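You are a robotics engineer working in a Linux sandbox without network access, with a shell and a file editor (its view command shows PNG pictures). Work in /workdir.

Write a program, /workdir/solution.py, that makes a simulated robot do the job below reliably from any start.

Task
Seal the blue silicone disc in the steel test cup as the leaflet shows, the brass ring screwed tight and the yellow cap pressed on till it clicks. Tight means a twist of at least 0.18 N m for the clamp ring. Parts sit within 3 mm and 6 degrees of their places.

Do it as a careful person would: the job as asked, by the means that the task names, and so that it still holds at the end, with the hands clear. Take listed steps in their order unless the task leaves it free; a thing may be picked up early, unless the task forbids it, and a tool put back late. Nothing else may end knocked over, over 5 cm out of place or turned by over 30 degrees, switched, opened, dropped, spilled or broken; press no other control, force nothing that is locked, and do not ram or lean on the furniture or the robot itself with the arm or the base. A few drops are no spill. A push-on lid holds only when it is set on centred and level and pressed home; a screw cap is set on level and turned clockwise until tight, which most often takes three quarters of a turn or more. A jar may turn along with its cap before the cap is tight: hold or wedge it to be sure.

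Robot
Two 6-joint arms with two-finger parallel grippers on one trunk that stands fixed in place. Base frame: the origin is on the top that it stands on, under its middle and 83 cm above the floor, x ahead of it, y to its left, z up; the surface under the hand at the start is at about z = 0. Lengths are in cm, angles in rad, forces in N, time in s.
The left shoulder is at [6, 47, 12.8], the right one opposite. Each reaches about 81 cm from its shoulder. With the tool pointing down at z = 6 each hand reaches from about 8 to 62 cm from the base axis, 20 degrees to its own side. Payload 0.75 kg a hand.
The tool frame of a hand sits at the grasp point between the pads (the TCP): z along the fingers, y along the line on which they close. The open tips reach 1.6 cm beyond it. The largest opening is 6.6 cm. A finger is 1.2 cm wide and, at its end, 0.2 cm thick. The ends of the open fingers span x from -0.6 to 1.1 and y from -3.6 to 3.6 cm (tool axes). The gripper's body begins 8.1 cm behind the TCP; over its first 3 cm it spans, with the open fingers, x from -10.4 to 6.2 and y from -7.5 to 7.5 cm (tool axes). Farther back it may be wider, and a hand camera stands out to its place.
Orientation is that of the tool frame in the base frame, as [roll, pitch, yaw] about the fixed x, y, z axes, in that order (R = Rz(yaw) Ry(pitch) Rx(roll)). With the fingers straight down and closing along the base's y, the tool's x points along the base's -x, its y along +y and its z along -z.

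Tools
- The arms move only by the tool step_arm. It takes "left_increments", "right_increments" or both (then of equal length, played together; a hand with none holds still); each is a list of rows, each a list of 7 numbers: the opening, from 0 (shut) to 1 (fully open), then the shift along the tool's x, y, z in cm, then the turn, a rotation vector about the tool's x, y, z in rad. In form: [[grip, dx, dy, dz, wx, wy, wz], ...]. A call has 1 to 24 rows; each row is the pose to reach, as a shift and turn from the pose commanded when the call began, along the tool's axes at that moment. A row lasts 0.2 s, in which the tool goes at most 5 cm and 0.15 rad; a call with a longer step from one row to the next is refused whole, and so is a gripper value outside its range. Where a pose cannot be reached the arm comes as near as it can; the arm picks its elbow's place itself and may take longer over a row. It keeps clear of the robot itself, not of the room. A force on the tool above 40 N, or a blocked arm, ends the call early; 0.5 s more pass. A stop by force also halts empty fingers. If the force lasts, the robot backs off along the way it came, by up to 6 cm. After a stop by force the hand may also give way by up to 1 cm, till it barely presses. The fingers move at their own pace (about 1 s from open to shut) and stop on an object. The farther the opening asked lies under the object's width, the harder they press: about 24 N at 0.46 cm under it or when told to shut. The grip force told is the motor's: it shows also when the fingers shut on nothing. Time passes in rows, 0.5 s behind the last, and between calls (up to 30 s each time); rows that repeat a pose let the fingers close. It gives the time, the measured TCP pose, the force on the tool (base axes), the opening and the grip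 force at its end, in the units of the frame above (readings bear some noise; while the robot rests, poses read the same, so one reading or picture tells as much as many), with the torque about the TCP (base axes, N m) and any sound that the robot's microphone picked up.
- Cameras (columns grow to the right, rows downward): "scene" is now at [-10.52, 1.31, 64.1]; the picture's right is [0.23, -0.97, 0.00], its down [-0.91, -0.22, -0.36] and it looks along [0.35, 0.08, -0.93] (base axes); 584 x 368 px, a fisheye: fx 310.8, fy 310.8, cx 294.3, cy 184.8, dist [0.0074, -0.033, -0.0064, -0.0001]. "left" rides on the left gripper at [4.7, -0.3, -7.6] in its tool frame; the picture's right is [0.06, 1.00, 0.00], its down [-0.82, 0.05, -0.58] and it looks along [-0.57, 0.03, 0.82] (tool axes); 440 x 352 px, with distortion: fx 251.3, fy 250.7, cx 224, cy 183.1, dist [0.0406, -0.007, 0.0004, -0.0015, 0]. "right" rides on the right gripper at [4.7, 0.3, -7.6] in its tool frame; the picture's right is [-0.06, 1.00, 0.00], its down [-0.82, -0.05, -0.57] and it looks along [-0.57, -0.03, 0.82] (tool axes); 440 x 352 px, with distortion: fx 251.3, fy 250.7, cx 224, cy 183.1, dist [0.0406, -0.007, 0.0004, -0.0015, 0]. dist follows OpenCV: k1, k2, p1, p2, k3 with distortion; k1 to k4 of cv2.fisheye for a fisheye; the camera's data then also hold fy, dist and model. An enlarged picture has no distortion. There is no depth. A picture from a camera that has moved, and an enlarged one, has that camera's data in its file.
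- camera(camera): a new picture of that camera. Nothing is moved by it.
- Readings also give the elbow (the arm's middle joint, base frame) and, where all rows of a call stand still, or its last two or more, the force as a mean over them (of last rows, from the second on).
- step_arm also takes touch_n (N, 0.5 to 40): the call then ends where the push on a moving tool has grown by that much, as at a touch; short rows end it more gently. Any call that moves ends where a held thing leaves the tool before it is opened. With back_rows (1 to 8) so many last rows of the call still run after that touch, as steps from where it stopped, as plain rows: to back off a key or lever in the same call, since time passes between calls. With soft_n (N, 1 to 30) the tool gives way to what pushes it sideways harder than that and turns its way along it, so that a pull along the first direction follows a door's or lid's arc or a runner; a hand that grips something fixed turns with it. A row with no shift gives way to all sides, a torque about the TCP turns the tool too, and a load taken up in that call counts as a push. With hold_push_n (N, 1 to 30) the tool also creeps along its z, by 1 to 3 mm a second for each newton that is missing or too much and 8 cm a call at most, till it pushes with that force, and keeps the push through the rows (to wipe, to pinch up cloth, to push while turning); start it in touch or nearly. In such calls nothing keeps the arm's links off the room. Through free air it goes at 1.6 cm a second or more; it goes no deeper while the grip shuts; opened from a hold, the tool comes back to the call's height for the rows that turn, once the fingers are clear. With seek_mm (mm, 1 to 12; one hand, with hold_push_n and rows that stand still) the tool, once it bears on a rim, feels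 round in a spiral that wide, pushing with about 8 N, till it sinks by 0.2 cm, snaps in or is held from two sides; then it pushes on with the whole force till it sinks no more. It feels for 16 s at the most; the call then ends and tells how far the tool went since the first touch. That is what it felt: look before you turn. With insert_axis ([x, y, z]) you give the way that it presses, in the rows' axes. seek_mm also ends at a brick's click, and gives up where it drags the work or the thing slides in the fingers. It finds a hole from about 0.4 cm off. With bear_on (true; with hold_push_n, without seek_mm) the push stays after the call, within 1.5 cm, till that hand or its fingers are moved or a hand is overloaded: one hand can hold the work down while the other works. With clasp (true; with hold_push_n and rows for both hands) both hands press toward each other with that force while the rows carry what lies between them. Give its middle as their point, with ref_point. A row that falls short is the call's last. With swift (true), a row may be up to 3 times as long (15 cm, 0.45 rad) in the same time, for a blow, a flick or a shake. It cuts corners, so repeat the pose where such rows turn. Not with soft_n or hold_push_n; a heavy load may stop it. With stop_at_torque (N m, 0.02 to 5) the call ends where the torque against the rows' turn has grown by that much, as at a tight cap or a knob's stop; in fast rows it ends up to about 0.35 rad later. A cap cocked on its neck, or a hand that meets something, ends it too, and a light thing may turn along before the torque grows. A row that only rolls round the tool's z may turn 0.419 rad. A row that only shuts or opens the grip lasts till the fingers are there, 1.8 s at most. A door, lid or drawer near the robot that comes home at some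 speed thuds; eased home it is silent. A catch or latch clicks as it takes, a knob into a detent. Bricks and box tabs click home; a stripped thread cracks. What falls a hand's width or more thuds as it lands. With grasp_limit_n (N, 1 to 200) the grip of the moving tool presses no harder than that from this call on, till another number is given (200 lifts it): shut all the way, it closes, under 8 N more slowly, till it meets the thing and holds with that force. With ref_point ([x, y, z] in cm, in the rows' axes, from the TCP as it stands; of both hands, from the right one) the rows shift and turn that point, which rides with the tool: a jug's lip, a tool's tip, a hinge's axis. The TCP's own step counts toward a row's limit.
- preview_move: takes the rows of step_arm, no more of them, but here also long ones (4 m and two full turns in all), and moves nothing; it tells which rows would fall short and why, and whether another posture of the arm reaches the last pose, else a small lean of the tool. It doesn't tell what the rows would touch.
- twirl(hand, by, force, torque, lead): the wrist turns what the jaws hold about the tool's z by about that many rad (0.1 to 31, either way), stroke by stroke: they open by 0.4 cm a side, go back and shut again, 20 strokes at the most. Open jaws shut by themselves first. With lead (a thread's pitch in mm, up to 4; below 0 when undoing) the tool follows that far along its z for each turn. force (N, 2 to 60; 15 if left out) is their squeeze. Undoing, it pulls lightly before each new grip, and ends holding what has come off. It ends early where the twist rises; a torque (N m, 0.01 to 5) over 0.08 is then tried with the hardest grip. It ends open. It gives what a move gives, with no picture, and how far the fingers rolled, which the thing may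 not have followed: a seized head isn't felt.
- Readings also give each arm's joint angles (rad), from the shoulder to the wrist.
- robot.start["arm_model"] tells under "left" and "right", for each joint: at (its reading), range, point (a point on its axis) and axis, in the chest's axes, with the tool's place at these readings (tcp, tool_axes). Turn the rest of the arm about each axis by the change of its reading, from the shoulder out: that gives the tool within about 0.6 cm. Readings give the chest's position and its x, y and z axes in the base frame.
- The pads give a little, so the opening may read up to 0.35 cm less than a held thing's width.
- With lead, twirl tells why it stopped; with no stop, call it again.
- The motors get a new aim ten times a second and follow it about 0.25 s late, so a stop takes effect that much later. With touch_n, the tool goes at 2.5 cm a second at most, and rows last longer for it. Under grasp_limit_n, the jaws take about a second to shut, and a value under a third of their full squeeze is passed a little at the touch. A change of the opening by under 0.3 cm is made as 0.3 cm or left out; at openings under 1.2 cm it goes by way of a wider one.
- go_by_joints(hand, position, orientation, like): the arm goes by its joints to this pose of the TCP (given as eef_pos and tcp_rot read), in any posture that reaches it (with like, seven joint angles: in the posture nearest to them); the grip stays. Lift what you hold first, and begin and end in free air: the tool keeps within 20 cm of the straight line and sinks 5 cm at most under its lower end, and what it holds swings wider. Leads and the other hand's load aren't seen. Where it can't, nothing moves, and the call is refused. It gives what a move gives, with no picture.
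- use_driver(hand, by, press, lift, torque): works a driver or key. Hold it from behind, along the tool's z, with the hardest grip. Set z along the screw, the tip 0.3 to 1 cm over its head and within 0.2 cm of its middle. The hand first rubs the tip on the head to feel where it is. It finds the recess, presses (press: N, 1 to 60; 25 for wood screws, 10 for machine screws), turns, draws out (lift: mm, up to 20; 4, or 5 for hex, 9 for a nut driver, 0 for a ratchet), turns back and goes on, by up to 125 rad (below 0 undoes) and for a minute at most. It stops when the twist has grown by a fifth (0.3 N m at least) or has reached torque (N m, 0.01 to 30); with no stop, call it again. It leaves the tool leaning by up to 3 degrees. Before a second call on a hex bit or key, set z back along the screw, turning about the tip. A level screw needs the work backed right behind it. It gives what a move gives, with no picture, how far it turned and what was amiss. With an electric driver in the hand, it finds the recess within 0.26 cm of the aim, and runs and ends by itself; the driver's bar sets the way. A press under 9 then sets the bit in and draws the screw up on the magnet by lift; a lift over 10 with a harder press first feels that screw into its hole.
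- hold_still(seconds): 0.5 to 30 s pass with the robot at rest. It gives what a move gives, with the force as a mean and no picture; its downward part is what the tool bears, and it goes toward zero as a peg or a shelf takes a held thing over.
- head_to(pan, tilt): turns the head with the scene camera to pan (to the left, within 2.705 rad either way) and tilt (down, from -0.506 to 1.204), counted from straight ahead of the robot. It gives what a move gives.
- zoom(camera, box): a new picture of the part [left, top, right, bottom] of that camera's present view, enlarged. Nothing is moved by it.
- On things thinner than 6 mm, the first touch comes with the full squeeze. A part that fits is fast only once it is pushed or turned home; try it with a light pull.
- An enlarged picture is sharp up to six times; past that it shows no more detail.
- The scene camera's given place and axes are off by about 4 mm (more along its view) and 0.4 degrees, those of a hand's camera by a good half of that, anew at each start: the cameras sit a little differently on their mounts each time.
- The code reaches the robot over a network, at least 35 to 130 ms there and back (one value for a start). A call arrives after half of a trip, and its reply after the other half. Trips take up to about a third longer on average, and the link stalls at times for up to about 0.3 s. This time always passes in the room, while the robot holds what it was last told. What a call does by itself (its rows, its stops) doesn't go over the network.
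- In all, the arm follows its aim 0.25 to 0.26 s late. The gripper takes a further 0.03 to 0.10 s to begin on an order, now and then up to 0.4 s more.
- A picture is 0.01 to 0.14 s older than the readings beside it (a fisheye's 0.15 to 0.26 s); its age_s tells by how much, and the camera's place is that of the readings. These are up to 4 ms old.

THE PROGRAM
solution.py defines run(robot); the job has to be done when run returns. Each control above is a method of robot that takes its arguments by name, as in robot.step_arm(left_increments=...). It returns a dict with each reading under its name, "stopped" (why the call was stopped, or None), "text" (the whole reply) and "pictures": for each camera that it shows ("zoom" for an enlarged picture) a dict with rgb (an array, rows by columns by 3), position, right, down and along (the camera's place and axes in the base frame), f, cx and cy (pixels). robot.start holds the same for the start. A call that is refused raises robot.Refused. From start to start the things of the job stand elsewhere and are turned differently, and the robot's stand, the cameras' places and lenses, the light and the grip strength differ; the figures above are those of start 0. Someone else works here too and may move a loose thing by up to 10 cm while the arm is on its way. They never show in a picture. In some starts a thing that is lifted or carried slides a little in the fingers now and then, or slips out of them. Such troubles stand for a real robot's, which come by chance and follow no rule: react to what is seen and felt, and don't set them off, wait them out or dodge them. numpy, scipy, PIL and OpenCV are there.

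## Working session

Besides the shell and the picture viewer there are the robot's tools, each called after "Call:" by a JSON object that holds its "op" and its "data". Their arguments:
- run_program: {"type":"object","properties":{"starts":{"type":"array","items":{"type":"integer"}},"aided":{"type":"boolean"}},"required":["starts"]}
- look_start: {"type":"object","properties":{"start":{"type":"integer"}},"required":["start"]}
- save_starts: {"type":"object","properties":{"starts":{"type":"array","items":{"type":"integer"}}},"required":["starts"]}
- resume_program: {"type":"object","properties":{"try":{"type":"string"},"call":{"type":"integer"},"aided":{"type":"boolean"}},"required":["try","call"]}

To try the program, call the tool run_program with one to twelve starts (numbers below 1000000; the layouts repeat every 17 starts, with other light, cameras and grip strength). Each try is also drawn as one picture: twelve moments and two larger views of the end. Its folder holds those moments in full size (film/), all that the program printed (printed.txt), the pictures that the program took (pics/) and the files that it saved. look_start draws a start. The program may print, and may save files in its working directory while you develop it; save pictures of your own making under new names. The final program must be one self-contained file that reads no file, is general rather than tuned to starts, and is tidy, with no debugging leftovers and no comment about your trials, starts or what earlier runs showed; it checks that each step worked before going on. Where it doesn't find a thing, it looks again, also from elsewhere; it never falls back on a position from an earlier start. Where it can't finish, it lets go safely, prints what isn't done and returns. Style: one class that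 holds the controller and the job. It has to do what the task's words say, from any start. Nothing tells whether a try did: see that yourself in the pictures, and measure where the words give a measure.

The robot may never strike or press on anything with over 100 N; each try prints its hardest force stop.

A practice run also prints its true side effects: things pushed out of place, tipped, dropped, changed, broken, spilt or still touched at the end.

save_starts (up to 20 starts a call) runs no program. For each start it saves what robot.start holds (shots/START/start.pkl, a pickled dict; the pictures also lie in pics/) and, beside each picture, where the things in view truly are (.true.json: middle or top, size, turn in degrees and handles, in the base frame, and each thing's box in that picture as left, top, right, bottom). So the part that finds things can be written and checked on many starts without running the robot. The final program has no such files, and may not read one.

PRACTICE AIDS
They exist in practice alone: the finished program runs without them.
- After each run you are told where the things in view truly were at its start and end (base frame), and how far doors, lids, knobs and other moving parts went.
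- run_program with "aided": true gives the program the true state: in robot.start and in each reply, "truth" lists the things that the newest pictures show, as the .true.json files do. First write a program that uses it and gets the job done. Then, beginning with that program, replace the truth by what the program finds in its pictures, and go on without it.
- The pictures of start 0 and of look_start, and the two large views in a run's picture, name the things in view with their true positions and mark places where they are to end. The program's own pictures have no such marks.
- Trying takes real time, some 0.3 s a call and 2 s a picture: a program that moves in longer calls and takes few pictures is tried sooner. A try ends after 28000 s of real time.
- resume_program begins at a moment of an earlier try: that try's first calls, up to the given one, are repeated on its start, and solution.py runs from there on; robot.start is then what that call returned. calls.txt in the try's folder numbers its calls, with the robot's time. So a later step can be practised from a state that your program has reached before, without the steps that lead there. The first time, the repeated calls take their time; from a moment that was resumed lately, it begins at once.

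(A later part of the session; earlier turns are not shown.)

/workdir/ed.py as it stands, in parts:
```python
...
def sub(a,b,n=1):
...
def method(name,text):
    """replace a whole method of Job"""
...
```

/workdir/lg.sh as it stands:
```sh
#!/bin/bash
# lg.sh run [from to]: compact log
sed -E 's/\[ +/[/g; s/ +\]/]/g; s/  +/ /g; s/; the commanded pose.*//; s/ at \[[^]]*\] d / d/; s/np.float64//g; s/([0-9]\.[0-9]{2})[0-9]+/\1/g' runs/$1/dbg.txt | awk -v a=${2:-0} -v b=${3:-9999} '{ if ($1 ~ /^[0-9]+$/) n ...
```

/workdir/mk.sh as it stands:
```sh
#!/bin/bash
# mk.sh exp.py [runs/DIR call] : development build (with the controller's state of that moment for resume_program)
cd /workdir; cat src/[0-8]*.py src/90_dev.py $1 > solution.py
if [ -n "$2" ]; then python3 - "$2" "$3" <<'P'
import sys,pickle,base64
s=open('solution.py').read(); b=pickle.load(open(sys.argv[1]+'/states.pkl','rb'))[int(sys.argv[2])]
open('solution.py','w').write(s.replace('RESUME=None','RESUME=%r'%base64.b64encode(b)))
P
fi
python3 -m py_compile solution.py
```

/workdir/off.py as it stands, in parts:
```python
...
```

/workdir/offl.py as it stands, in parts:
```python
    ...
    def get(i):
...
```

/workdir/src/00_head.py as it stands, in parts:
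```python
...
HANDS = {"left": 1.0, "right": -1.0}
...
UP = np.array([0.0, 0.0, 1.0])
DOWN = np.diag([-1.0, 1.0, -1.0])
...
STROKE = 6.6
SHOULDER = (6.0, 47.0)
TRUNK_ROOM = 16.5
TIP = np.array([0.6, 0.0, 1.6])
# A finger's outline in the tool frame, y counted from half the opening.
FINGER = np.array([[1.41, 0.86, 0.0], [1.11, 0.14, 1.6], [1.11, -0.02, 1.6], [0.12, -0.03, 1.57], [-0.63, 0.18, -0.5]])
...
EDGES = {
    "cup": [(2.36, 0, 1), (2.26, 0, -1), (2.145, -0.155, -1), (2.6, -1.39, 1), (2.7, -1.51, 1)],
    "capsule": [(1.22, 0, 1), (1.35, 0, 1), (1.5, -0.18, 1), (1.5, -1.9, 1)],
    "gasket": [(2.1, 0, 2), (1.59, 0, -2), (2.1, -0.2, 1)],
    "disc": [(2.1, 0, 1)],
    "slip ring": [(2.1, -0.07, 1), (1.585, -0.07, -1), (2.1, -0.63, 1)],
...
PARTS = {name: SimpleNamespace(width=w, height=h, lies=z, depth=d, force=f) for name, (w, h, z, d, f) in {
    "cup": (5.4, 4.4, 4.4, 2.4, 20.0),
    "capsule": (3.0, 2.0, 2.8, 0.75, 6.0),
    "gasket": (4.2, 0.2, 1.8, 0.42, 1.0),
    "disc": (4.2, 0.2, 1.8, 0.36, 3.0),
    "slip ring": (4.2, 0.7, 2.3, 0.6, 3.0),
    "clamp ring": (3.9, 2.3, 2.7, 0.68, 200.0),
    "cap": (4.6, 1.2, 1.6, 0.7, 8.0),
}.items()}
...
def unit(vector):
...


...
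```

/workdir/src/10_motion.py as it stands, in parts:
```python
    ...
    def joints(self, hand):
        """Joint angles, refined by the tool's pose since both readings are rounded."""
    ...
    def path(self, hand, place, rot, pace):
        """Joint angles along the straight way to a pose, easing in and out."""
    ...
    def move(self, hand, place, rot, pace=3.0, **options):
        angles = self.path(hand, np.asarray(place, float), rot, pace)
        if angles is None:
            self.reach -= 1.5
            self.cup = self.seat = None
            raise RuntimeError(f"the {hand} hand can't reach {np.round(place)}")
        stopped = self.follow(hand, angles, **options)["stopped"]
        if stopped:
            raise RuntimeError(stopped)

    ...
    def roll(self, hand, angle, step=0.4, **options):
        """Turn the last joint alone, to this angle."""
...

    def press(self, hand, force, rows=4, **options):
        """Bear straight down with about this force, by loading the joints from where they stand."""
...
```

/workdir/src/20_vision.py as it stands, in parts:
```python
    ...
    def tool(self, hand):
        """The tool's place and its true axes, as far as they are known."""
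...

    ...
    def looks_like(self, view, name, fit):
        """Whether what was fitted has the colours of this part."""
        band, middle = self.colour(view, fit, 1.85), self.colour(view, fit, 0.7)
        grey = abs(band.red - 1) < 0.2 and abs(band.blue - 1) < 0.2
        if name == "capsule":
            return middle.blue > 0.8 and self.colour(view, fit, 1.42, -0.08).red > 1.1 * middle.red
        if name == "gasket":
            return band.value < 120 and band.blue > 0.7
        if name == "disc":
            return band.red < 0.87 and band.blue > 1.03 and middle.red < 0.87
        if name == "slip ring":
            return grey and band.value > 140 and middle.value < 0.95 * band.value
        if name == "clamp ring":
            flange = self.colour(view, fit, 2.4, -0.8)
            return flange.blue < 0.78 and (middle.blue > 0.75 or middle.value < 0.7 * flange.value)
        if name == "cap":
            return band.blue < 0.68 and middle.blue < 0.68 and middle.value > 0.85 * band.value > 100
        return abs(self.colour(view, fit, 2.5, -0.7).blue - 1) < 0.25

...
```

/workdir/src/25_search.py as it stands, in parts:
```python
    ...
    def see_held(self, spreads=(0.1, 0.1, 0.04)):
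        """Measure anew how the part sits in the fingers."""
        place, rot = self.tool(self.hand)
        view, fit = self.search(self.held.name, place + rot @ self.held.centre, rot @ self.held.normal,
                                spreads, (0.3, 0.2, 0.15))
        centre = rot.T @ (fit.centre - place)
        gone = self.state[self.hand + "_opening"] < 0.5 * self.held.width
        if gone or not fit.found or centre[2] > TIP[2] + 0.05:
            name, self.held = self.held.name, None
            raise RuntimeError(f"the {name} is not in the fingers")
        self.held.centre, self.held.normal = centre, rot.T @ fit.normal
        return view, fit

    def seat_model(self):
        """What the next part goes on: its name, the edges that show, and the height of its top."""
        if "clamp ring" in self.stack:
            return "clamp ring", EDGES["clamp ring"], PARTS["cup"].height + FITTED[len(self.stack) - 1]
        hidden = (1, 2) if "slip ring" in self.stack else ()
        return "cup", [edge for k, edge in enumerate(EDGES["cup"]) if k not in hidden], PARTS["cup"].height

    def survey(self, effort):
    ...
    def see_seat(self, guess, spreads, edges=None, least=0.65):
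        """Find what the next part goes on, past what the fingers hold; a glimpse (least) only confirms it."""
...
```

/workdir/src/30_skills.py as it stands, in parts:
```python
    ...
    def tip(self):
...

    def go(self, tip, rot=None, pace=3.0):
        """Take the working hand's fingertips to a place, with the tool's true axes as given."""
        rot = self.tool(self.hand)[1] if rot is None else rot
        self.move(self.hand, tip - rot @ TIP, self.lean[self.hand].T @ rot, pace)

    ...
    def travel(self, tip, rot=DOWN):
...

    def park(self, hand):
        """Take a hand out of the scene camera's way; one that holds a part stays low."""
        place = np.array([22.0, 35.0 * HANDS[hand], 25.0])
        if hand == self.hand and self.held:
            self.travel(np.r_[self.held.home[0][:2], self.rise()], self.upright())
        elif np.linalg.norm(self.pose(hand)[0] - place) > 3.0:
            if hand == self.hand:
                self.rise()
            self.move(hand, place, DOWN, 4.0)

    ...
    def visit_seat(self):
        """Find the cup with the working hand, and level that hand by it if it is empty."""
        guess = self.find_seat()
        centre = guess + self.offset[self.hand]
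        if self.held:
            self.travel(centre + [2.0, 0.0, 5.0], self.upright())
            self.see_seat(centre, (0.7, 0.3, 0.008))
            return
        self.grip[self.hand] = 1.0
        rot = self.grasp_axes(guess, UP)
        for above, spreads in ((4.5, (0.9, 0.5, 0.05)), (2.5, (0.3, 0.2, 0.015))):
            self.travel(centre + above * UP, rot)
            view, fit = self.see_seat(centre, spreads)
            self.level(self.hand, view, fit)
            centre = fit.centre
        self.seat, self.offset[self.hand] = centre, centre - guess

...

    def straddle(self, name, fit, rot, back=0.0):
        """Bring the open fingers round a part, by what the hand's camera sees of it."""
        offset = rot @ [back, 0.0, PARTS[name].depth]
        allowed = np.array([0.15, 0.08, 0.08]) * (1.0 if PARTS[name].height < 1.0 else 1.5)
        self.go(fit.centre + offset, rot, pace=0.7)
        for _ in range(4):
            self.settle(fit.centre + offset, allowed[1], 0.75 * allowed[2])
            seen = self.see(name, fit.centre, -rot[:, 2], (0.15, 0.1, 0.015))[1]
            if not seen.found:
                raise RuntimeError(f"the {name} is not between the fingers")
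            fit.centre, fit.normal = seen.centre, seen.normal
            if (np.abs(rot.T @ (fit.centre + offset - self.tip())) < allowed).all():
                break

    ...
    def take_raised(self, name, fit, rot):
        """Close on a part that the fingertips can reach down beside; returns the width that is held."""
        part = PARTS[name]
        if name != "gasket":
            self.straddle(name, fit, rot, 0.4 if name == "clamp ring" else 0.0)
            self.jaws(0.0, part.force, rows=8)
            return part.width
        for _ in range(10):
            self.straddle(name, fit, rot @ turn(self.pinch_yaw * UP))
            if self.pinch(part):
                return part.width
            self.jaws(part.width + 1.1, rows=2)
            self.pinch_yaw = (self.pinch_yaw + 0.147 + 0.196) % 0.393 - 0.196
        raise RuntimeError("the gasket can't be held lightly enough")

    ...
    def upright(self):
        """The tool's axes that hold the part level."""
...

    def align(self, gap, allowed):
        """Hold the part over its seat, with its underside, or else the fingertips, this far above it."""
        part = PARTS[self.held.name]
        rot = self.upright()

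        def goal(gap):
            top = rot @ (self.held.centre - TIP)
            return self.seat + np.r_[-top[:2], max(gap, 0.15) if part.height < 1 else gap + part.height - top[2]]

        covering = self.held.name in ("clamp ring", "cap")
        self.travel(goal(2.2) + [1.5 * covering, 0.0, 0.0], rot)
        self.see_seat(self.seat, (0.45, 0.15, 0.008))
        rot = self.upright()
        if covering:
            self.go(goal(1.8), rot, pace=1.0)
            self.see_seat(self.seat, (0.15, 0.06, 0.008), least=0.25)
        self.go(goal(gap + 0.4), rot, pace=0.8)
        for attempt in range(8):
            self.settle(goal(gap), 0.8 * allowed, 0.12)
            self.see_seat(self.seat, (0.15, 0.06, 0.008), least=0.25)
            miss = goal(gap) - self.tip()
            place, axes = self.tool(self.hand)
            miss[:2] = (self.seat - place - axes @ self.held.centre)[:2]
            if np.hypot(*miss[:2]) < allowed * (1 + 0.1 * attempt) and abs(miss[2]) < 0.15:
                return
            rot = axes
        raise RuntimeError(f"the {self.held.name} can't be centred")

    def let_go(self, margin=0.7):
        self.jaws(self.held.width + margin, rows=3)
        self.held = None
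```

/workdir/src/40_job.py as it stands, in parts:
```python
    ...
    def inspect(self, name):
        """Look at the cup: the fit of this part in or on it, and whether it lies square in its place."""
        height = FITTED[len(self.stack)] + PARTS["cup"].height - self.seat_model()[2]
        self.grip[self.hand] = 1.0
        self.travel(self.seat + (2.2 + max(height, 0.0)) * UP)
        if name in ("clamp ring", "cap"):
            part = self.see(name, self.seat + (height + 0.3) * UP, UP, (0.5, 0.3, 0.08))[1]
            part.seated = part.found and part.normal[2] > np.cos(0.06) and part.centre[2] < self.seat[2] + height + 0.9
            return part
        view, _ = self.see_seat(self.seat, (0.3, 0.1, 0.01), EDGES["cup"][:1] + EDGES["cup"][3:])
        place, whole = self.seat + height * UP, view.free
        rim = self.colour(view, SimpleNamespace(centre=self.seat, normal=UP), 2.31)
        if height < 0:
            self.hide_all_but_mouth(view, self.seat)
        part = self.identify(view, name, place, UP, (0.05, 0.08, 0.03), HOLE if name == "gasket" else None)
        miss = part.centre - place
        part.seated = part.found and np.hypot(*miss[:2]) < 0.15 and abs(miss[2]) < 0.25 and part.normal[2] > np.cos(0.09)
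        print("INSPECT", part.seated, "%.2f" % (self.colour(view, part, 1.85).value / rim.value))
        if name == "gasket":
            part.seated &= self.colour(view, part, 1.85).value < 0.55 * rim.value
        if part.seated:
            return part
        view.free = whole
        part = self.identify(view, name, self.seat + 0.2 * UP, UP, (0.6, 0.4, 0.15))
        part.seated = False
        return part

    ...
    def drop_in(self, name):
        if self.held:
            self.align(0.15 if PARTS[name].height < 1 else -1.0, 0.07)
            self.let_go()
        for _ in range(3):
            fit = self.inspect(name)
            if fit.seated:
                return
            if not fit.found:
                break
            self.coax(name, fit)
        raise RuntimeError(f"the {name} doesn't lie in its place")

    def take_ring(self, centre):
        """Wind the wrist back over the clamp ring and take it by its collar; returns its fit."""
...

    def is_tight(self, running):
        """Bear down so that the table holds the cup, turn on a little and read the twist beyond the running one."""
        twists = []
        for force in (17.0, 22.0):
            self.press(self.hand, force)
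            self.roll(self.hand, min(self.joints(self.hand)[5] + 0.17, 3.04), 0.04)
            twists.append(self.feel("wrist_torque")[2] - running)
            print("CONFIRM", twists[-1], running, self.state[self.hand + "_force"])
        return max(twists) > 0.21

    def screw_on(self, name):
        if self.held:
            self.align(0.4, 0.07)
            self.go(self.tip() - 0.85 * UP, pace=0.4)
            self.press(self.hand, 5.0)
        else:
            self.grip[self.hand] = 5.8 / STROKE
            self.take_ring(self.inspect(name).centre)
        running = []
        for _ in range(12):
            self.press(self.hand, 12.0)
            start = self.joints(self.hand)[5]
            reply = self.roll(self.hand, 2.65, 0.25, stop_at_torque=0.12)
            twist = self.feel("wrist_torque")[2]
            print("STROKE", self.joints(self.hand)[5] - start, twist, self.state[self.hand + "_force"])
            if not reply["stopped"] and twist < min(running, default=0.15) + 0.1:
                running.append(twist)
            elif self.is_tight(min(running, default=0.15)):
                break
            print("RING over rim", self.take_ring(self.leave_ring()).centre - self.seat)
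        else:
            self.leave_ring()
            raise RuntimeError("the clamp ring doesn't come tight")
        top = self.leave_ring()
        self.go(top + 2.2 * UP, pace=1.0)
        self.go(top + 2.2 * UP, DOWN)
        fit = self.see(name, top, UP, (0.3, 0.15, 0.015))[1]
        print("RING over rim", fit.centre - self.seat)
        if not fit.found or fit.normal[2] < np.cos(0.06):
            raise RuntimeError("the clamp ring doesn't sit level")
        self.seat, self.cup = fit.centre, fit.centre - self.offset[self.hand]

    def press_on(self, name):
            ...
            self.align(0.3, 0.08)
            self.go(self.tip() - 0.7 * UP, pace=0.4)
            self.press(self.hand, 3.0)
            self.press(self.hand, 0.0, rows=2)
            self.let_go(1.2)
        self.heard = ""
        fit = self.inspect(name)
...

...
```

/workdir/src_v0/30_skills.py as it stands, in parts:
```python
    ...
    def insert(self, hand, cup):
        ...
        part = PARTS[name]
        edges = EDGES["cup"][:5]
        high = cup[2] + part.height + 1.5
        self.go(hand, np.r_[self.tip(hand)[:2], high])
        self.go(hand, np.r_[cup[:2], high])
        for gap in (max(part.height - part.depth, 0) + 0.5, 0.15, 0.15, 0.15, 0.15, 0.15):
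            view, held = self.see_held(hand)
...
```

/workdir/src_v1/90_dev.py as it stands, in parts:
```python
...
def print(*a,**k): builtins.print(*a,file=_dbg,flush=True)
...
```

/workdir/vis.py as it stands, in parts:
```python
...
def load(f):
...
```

View /workdir/pics/a.png

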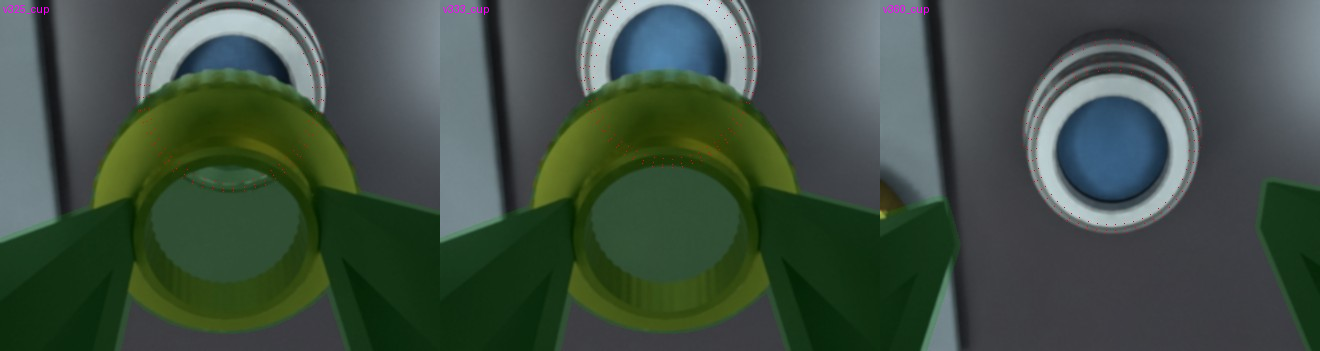

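```bash
cd /workdir
cat > tw.py <<'E'
import pickle,sys,numpy as np
from offl import *
d,a,b=sys.argv[1],int(sys.argv[2]),int(sys.argv[3]); h='right'
L=pickle.load(open('runs/'+d+'/log.pkl','rb'))
for e in L[a:b]:
    r=e['r']; T={t['name']:t for t in r.get('truth') or []}
    y=[(T[k]['centre'],T[k]['yaw']) for k in('test cup','clamp ring') if k in T]
    if h+'_force' in r: print(e['n'],len(e['kw'].get(h+'_increments',[])),'q6',r[h+'_joint angles'][6],'F',r[h+'_force'],'T',r[h+'_wrist_torque'],r[h+'_opening'],'z',r[h+'_eef_pos'][2],(r['stopped'] or '')[:18],y or '')
    else: print(e['n'],y)
E
python3 tw.py 046_start24 398 444;  ./lg.sh 046_start21 34 36;  ./lg.sh 046_start24 325 410 | grep -E "RING|STROKE"
```

```text
398 14 q6 -2.89 F [4.5, 9.9, 0.9] T [-0.07, 0.02, -0.04] 5.79 z 7.79  [([26.4, 0.9, 2.2], -155.0), ([26.4, 0.9, 4.7], -50.0)]
399 [([26.4, 0.9, 2.2], -155.0), ([26.4, 0.9, 4.7], -50.0)]
400 6 q6 -2.89 F [-3.1, -6.2, -2.0] T [0.09, 0.0, 0.04] 5.79 z 7.21  [([26.4, 0.9, 2.2], -155.0), ([26.4, 0.9, 4.7], -50.0)]
401 4 q6 -2.89 F [-1.6, -1.3, -1.9] T [0.09, 0.08, -0.02] 5.79 z 7.21  [([26.4, 0.9, 2.2], -155.0), ([26.4, 0.9, 4.7], -50.0)]
402 1 q6 -2.89 F [1.0, 3.6, 0.8] T [-0.12, 0.07, 0.0] 3.78 z 7.19  [([26.4, 0.9, 2.2], -155.0), ([26.4, 0.9, 4.7], -50.0)]
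403 4 q6 -2.89 F [2.2, 4.9, 16.7] T [-0.13, 0.02, -0.09] 3.78 z 7.17  [([26.4, 0.9, 2.2], -155.0), ([26.4, 0.9, 4.7], -50.0)]
404 23 q6 -1.854 F [-2.5, -5.3, -0.1] T [0.24, -0.08, -0.14] 3.78 z 6.94 stopped in row 5 ( [([26.4, 0.8, 2.2], -158.0), ([26.4, 0.8, 4.6], -105.0)]
405 1 q6 -1.857 F [-1.9, -4.4, 0.2] T [0.21, -0.14, -0.12] 3.78 z 6.94  [([26.4, 0.8, 2.2], -157.0), ([26.4, 0.8, 4.6], -105.0)]
406 1 q6 -1.857 F [-2.7, -5.3, 0.1] T [0.22, -0.1, -0.09] 3.78 z 6.94  [([26.4, 0.8, 2.2], -157.0), ([26.4, 0.8, 4.6], -105.0)]
407 1 q6 -1.857 F [-2.2, -4.7, 0.2] T [0.23, -0.1, -0.07] 3.78 z 6.94  [([26.4, 0.8, 2.2], -157.0), ([26.4, 0.8, 4.6], -105.0)]
408 4 q6 -1.861 F [1.3, 3.3, 25.9] T [-0.06, -0.03, -0.11] 3.78 z 6.88  [([26.5, 0.8, 2.2], -157.0), ([26.5, 0.8, 4.6], -105.0)]
409 5 q6 -1.709 F [-1.8, -1.6, 24.5] T [0.3, -0.22, 0.3] 3.78 z 6.9  [([26.2, 0.9, 2.2], -164.0), ([26.2, 0.9, 4.6], -113.0)]
410 1 q6 -1.707 F [2.2, 6.0, 26.7] T [-0.03, -0.06, 0.25] 3.78 z 6.89  [([26.2, 0.9, 2.2], -164.0), ([26.2, 0.9, 4.6], -113.0)]
411 1 q6 -1.705 F [1.9, 6.1, 24.8] T [-0.03, -0.08, 0.22] 3.78 z 6.89  [([26.2, 0.9, 2.2], -164.0), ([26.2, 0.9, 4.6], -113.0)]
412 1 q6 -1.703 F [1.8, 4.3, 25.5] T [-0.02, -0.1, 0.23] 3.78 z 6.89  [([26.2, 0.9, 2.2], -164.0), ([26.2, 0.9, 4.6], -113.0)]
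413 4 q6 -1.703 F [0.8, 2.5, 32.5] T [0.03, -0.12, 0.0] 3.78 z 6.89  [([26.2, 0.9, 2.2], -164.0), ([26.2, 0.9, 4.6], -114.0)]
414 5 q6 -1.557 F [-1.0, -2.3, 28.1] T [0.1, -0.42, 0.5] 3.78 z 6.87  [([26.1, 1.0, 2.2], -171.0), ([26.1, 1.0, 4.6], -121.0)]
415 1 q6 -1.552 F [-2.5, -2.8, 29.0] T [0.19, -0.45, 0.37] 3.78 z 6.87  [([26.1, 1.0, 2.2], -171.0), ([26.1, 1.0, 4.6], -122.0)]
416 1 q6 -1.55 F [-2.2, -3.0, 28.7] T [0.15, -0.46, 0.29] 3.78 z 6.87  [([26.1, 1.0, 2.2], -171.0), ([26.1, 1.0, 4.6], -122.0)]
417 1 q6 -1.548 F [-2.8, -3.4, 29.4] T [0.2, -0.45, 0.24] 3.78 z 6.87  [([26.1, 1.0, 2.2], -171.0), ([26.1, 1.0, 4.6], -122.0)]
418 2 q6 -1.548 F [-1.1, -2.8, 0.4] T [0.21, -0.08, -0.12] 3.78 z 6.91  [([26.1, 1.0, 2.2], -171.0), ([26.1, 1.0, 4.6], -122.0)]
419 1 q6 -1.552 F [-1.9, -3.7, -0.5] T [-0.07, 0.07, -0.08] 5.79 z 6.94  [([26.1, 1.2, 2.2], -171.0), ([26.1, 1.2, 4.6], -122.0)]
420 6 q6 -1.555 F [0.7, 2.0, -0.2] T [-0.1, 0.03, -0.07] 5.79 z 7.8  [([26.1, 1.2, 2.2], -171.0), ([26.1, 1.2, 4.6], -122.0)]
421 5 q6 -1.548 F [3.8, 7.8, 0.7] T [-0.05, 0.01, 0.0] 5.79 z 8.04  [([26.1, 1.2, 2.2], -171.0), ([26.1, 1.2, 4.6], -122.0)]
422 4 q6 -2.892 F [0.2, -1.2, -0.9] T [0.08, -0.05, -0.09] 5.79 z 8.05  [([26.1, 1.2, 2.2], -171.0), ([26.1, 1.2, 4.6], -122.0)]
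423 [([26.1, 1.2, 2.2], -171.0), ([26.1, 1.2, 4.6], -122.0)]
424 7 q6 -2.909 F [3.1, 6.5, 0.4] T [-0.04, 0.08, -0.03] 5.79 z 6.82  [([26.1, 1.2, 2.2], -171.0), ([26.1, 1.2, 4.6], -122.0)]
425 4 q6 -2.909 F [-0.1, -1.8, -2.3] T [0.06, -0.04, 0.07] 5.79 z 6.95  [([26.1, 1.2, 2.2], -171.0), ([26.1, 1.2, 4.6], -122.0)]
426 4 q6 -2.909 F [2.2, 4.5, -0.9] T [-0.04, 0.02, -0.02] 5.79 z 6.97  [([26.1, 1.2, 2.2], -171.0), ([26.1, 1.2, 4.6], -122.0)]
427 1 q6 -2.909 F [1.9, 4.5, -0.6] T [-0.08, 0.09, 0.03] 3.84 z 6.97  [([26.0, 1.0, 2.2], -171.0), ([26.0, 1.0, 4.6], -122.0)]
428 4 q6 -2.909 F [1.8, 5.4, 16.0] T [-0.15, 0.07, 0.01] 3.84 z 6.95  [([26.0, 1.0, 2.2], -171.0), ([26.0, 1.0, 4.6], -122.0)]
429 23 q6 -2.375 F [-2.8, -6.8, 0.7] T [0.29, -0.11, -0.13] 3.84 z 6.93 stopped in row 3 ( [([25.4, 1.2, 2.2], 161.0), ([25.4, 1.2, 4.6], -150.0)]
430 1 q6 -2.381 F [-1.5, -3.3, -0.6] T [0.27, -0.1, -0.05] 3.84 z 6.93  [([25.5, 1.2, 2.2], 161.0), ([25.5, 1.2, 4.6], -150.0)]
431 1 q6 -2.381 F [-1.7, -3.1, -0.9] T [0.2, -0.08, -0.02] 3.84 z 6.93  [([25.5, 1.2, 2.2], 161.0), ([25.5, 1.2, 4.6], -150.0)]
432 1 q6 -2.381 F [-1.4, -3.2, 0.1] T [0.17, -0.05, 0.03] 3.84 z 6.93  [([25.5, 1.2, 2.2], 161.0), ([25.5, 1.2, 4.6], -150.0)]
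433 4 q6 -2.381 F [1.6, 4.2, 25.3] T [-0.23, -0.03, -0.16] 3.81 z 6.9  [([25.5, 1.2, 2.2], 161.0), ([25.5, 1.2, 4.6], -150.0)]
434 5 q6 -2.234 F [-2.4, -4.0, 22.5] T [0.49, -0.07, 0.32] 3.81 z 6.9  [([25.2, 1.3, 2.2], 153.0), ([25.2, 1.3, 4.6], -158.0)]
435 1 q6 -2.231 F [-2.3, -3.5, 22.1] T [0.52, -0.07, 0.27] 3.81 z 6.9  [([25.2, 1.3, 2.2], 153.0), ([25.2, 1.3, 4.6], -158.0)]
436 1 q6 -2.229 F [-1.6, -3.3, 22.5] T [0.5, -0.03, 0.17] 3.81 z 6.9  [([25.2, 1.3, 2.2], 152.0), ([25.2, 1.3, 4.6], -158.0)]
437 1 q6 -2.227 F [-2.5, -3.6, 23.7] T [0.45, -0.05, 0.15] 3.81 z 6.9  [([25.2, 1.3, 2.2], 152.0), ([25.2, 1.3, 4.6], -158.0)]
438 4 q6 -2.227 F [0.7, -1.7, 31.6] T [0.27, -0.13, 0.0] 3.81 z 6.9  [([25.2, 1.3, 2.2], 152.0), ([25.2, 1.3, 4.6], -158.0)]
439 5 q6 -2.08 F [-1.1, -0.7, 31.2] T [0.44, -0.12, 0.38] 3.81 z 6.9  [([24.9, 1.4, 2.2], 144.0), ([24.9, 1.4, 4.6], -166.0)]
440 1 q6 -2.077 F [0.2, -1.4, 31.8] T [0.46, -0.16, 0.25] 3.81 z 6.9  [([24.9, 1.4, 2.2], 144.0), ([24.9, 1.4, 4.6], -167.0)]
441 1 q6 -2.075 F [-0.8, -1.7, 30.8] T [0.47, -0.16, 0.23] 3.81 z 6.9  [([24.9, 1.4, 2.2], 144.0), ([24.9, 1.4, 4.6], -167.0)]
442 1 q6 -2.075 F [-1.6, -1.7, 31.0] T [0.45, -0.11, 0.18] 3.81 z 6.9  [([24.9, 1.4, 2.2], 144.0), ([24.9, 1.4, 4.6], -167.0)]
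443 2 q6 -2.077 F [-2.3, -3.6, -0.1] T [0.22, -0.06, -0.14] 3.81 z 6.94  [([24.9, 1.4, 2.2], 144.0), ([24.9, 1.4, 4.6], -167.0)]
35 53s cup OK q0.95 s1.00 tool [-0.03 0.17 1.97] tilt [-0. 0.1] d[0.01 0.02 -0.01]
35 53s capsule OK q0.80 s0.98 tool [-0.15 0.07 3.52] tilt [0.1 -0.] d[0.12 -0.11 0.]
INSPECT False 0.87
35 53s capsule OK q0.50 s1.00 tool [0.16 0.07 2.85] tilt [-17.6 -12.6] d[-0.19 -0.1 -1.08]
STROKE 1.50 0.10 [1.6, 3.8, 16.2]
RING over rim [0.47 0.26 1.94]
STROKE 5.52 0.15 [1.4, 4.9, 13.9]
RING over rim [0.46 0.14 1.75]
STROKE 5.53 0.13 [1.7, 4.7, 11.6]
RING over rim [0.47 0.09 1.61]
STROKE 5.52 0.11 [2.2, 3.6, 13.3]
RING over rim [0.41 0.02 1.41]
STROKE 1.03 -0.09 [-2.2, -4.7, 0.2]
```

```bash
cd /workdir; ./lg.sh 046_start18 476 504 | cut -c1-110
python3 - <<'P'
from ed import *
sub('(3.0, 2.0, 2.8, 0.75, 6.0)','(3.0, 2.0, 2.8, 1.1, 6.0)')
sub('(3.9, 2.3, 2.7, 0.68, 200.0)','(5.6, 2.3, 2.7, 1.8, 20.0)')
sub('(4.6, 1.2, 1.6, 0.7, 8.0)','(4.6, 1.2, 1.6, 0.9, 8.0)')
sub('''            self.straddle(name, fit, rot, 0.4 if name == "clamp ring" else 0.0)
''','''            self.straddle(name, fit, rot)
''')
sub('def straddle(self, name, fit, rot, back=0.0)','def straddle(self, name, fit, rot)')
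sub('offset = rot @ [back, 0.0, PARTS[name].depth]','offset = rot[:, 2] * PARTS[name].depth')
sub('band.value < 120 and band.blue > 0.7','band.value < 95 and band.blue > 0.7')
sub('grey and band.value > 140 and middle.value < 0.95 * band.value','grey and band.value > 95 and (middle.value < 0.95 * band.value or middle.red < 0.8)')
sub('middle.value > 0.85 * band.value > 100','middle.value > 0.85 * band.value > 70')
sub('''        gone = self.state[self.hand + "_opening"] < 0.5 * self.held.width
        if gone or not fit.found or centre[2] > TIP[2] + 0.05:''','''        gone = self.state[self.hand + "_opening"] < 0.5 * self.held.width
        if gone or not (fit.found or fit.quality > 0.7) or centre[2] > TIP[2] + 0.05:''')
sub('''        hidden = (1, 2) if "slip ring" in self.stack else ()
        return "cup", [edge for k, edge in enumerate(EDGES["cup"]) if k not in hidden], PARTS["cup"].height
''','''        edges = EDGES["cup"]
        if "slip ring" in self.stack:
            edges = [edges[0], (2.1, 0.08, 1), (1.585, 0.08, -1)] + edges[3:]
        return "cup", edges, PARTS["cup"].height
''')
sub('self.travel(centre + [2.0, 0.0, 5.0], self.upright())','self.travel(centre + [0.5, 2.5 * HANDS[self.hand], 4.5], self.upright())')
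sub('np.hypot(*miss[:2]) < 0.15 and abs(miss[2]) < 0.25','np.hypot(*miss[:2]) < 0.25 and abs(miss[2]) < 0.3')
sub('self.align(0.15 if PARTS[name].height < 1 else -1.0, 0.07)','self.align(0.15 if PARTS[name].height < 1 else -0.7, 0.07)')
sub('''        self.travel(goal(2.2) + [1.5 * covering, 0.0, 0.0], rot)
        self.see_seat(self.seat, (0.45, 0.15, 0.008))
        rot = self.upright()
        if covering:
            self.go(goal(1.8), rot, pace=1.0)
            self.see_seat(self.seat, (0.15, 0.06, 0.008), least=0.25)
        self.go(goal(gap + 0.4), rot, pace=0.8)
''','''        self.carry(goal(2.2) + [0.6, 0.0, 0.0] if covering else goal(1.3), rot)
        self.see_seat(self.seat, (0.45, 0.15, 0.008))
        rot = self.upright()
        self.go(goal(gap + 0.4), rot, pace=0.8)
''')
sub('''    def park(self''','''    def carry(self, tip, rot):
        """Bring the part over the cup, keeping it low till it is beside it."""
        away = (self.tip() - self.seat)[:2]
        if np.hypot(*away) > 10.0:
            part = PARTS[self.held.name]
            low = self.offset[self.hand][2] + CARRY_HEIGHT + max(part.height - part.depth, 0.0)
            self.go(np.r_[self.tip()[:2], low], rot, pace=1.5)
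            self.go(np.r_[self.seat[:2] + 7.5 * unit(away), low], rot, pace=2.5)
        if self.tip()[2] < tip[2] - 0.5:
            self.go(np.r_[self.tip()[:2], tip[2]], pace=1.5)
        self.go(tip, rot, pace=2.2)

    def park(self''')
sub('TRUNK_ROOM = 16.5\n','TRUNK_ROOM = 16.5\nCARRY_HEIGHT = 3.4\n')
method('is_tight','''
    def is_tight(self, running):
        """Bear down so that the table holds the cup, turn on a little and read the twist beyond the running one."""
        twists = []
        for force in (17.0, 22.0, 24.0):
            self.press(self.hand, force)
            self.roll(self.hand, min(self.joints(self.hand)[5] + 0.14, 3.04), 0.05)
            twists.append(self.state[self.hand + "_wrist_torque"][2] - running)
            print("CONFIRM", twists[-1], running, self.state[self.hand + "_force"])
            if len(twists) > 1 and max(twists) > TIGHT + 0.1:
                break
        return max(twists) > TIGHT + 0.05
''')
sub('CARRY_HEIGHT = 3.4\n','CARRY_HEIGHT = 3.4\nTIGHT = 0.18\n')
sub('''            self.go(self.tip() - 0.85 * UP, pace=0.4)
            self.press(self.hand, 5.0)
        else:
            self.grip[self.hand] = 5.8 / STROKE
            self.take_ring(self.inspect(name).centre)
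        running = []
''','''            self.set_down(0.85)
        fit = self.inspect(name)
        if not fit.seated:
            raise RuntimeError("the clamp ring doesn't sit level on the cup")
        self.grip[self.hand] = 5.8 / STROKE
        self.take_ring(fit.centre)
        running = []
''')
sub('''            self.go(self.tip() - 0.7 * UP, pace=0.4)
            self.press(self.hand, 3.0)
            self.press(self.hand, 0.0, rows=2)
            self.let_go(1.2)
''','''            self.set_down(0.7)
''')
sub('''    def let_go(self''','''    def set_down(self, way):
        """Lower the part by this much, bear on it lightly and let it go."""
        self.go(self.tip() - way * UP, pace=0.4)
        self.press(self.hand, 3.0)
        self.press(self.hand, 0.0, rows=2)
        self.let_go(1.2)

    def let_go(self''')
sub('''        self.go(top + 2.2 * UP, pace=1.0)
        self.go(top + 2.2 * UP, DOWN)
''','''        self.go(top + 2.2 * UP, pace=1.0)
        self.go(top + 2.2 * UP, DOWN)
''')
sub('''        rot = self.tool(self.hand)[1] if rot is None else rot
''','''        if rot is None:
            rot = self.tool(self.hand)[1]
''')
sub('''        angles = self.path(hand, np.asarray(place, float), rot, pace)
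        if angles is None:
''','''        angles = self.path(hand, np.asarray(place, float), rot, pace)
        if angles is None and abs(self.joints(hand)[5]) > 1.0:
            self.roll(hand, -0.5 * np.sign(self.joints(hand)[5]))
            angles = self.path(hand, np.asarray(place, float), rot, pace)
        if angles is None:
''')
sub('''self.roll(self.hand, 2.65, 0.25''','''self.roll(self.hand, 2.6, 0.25''')
P
./mk.sh none.py
```

```text
478 647s cap NO q0.69 s1.00 tool [0.04 -0.02 3.64] tilt [-4.6 -10.1] d[-0.09 -0.3 0.06]
478 647s cap NO q0.49 s1.00 tool [0.13 0.05 3.63] tilt [-9.2 -6.7] d[-0.18 -0.23 0.08]
SETBACK the cap is not where it was seen
485 FIND cap [14.7 -29.49 1.6]
488 670s cap NO q0.69 s1.00 tool [0.12 -0.3 4.01] tilt [-4.7 -10.3] d[-0.08 -0.32 0.06]
488 670s cap NO q0.49 s1.00 tool [0.21 -0.23 3.99] tilt [-9.1 -6.5] d[-0.17 -0.25 0.08]
SETBACK the cap is not where it was seen
495 FIND cap [14.7 -29.49 1.6]
498 693s cap OK q0.70 s1.00 tool [0.16 -0.57 4.15] tilt [-4.6 -10.3] d[-0.09 -0.3 0.05]
500 698s cap OK q0.73 s1.00 tool [0.27 -0.21 1.68] tilt [-5.2 -10.] d[0.17 -0.23 -0.14]
502 700s cap OK q0.77 s1.00 tool [-0.06 -0.12 0.71] tilt [-5.2 -10.] d[0.01 -0.02 0.01]
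504 702s cap OK q0.82 s1.00 tool [-0.02 0.08 -0.66] tilt [-5. -10.] d[-0.01 0.01 -0.02]
```

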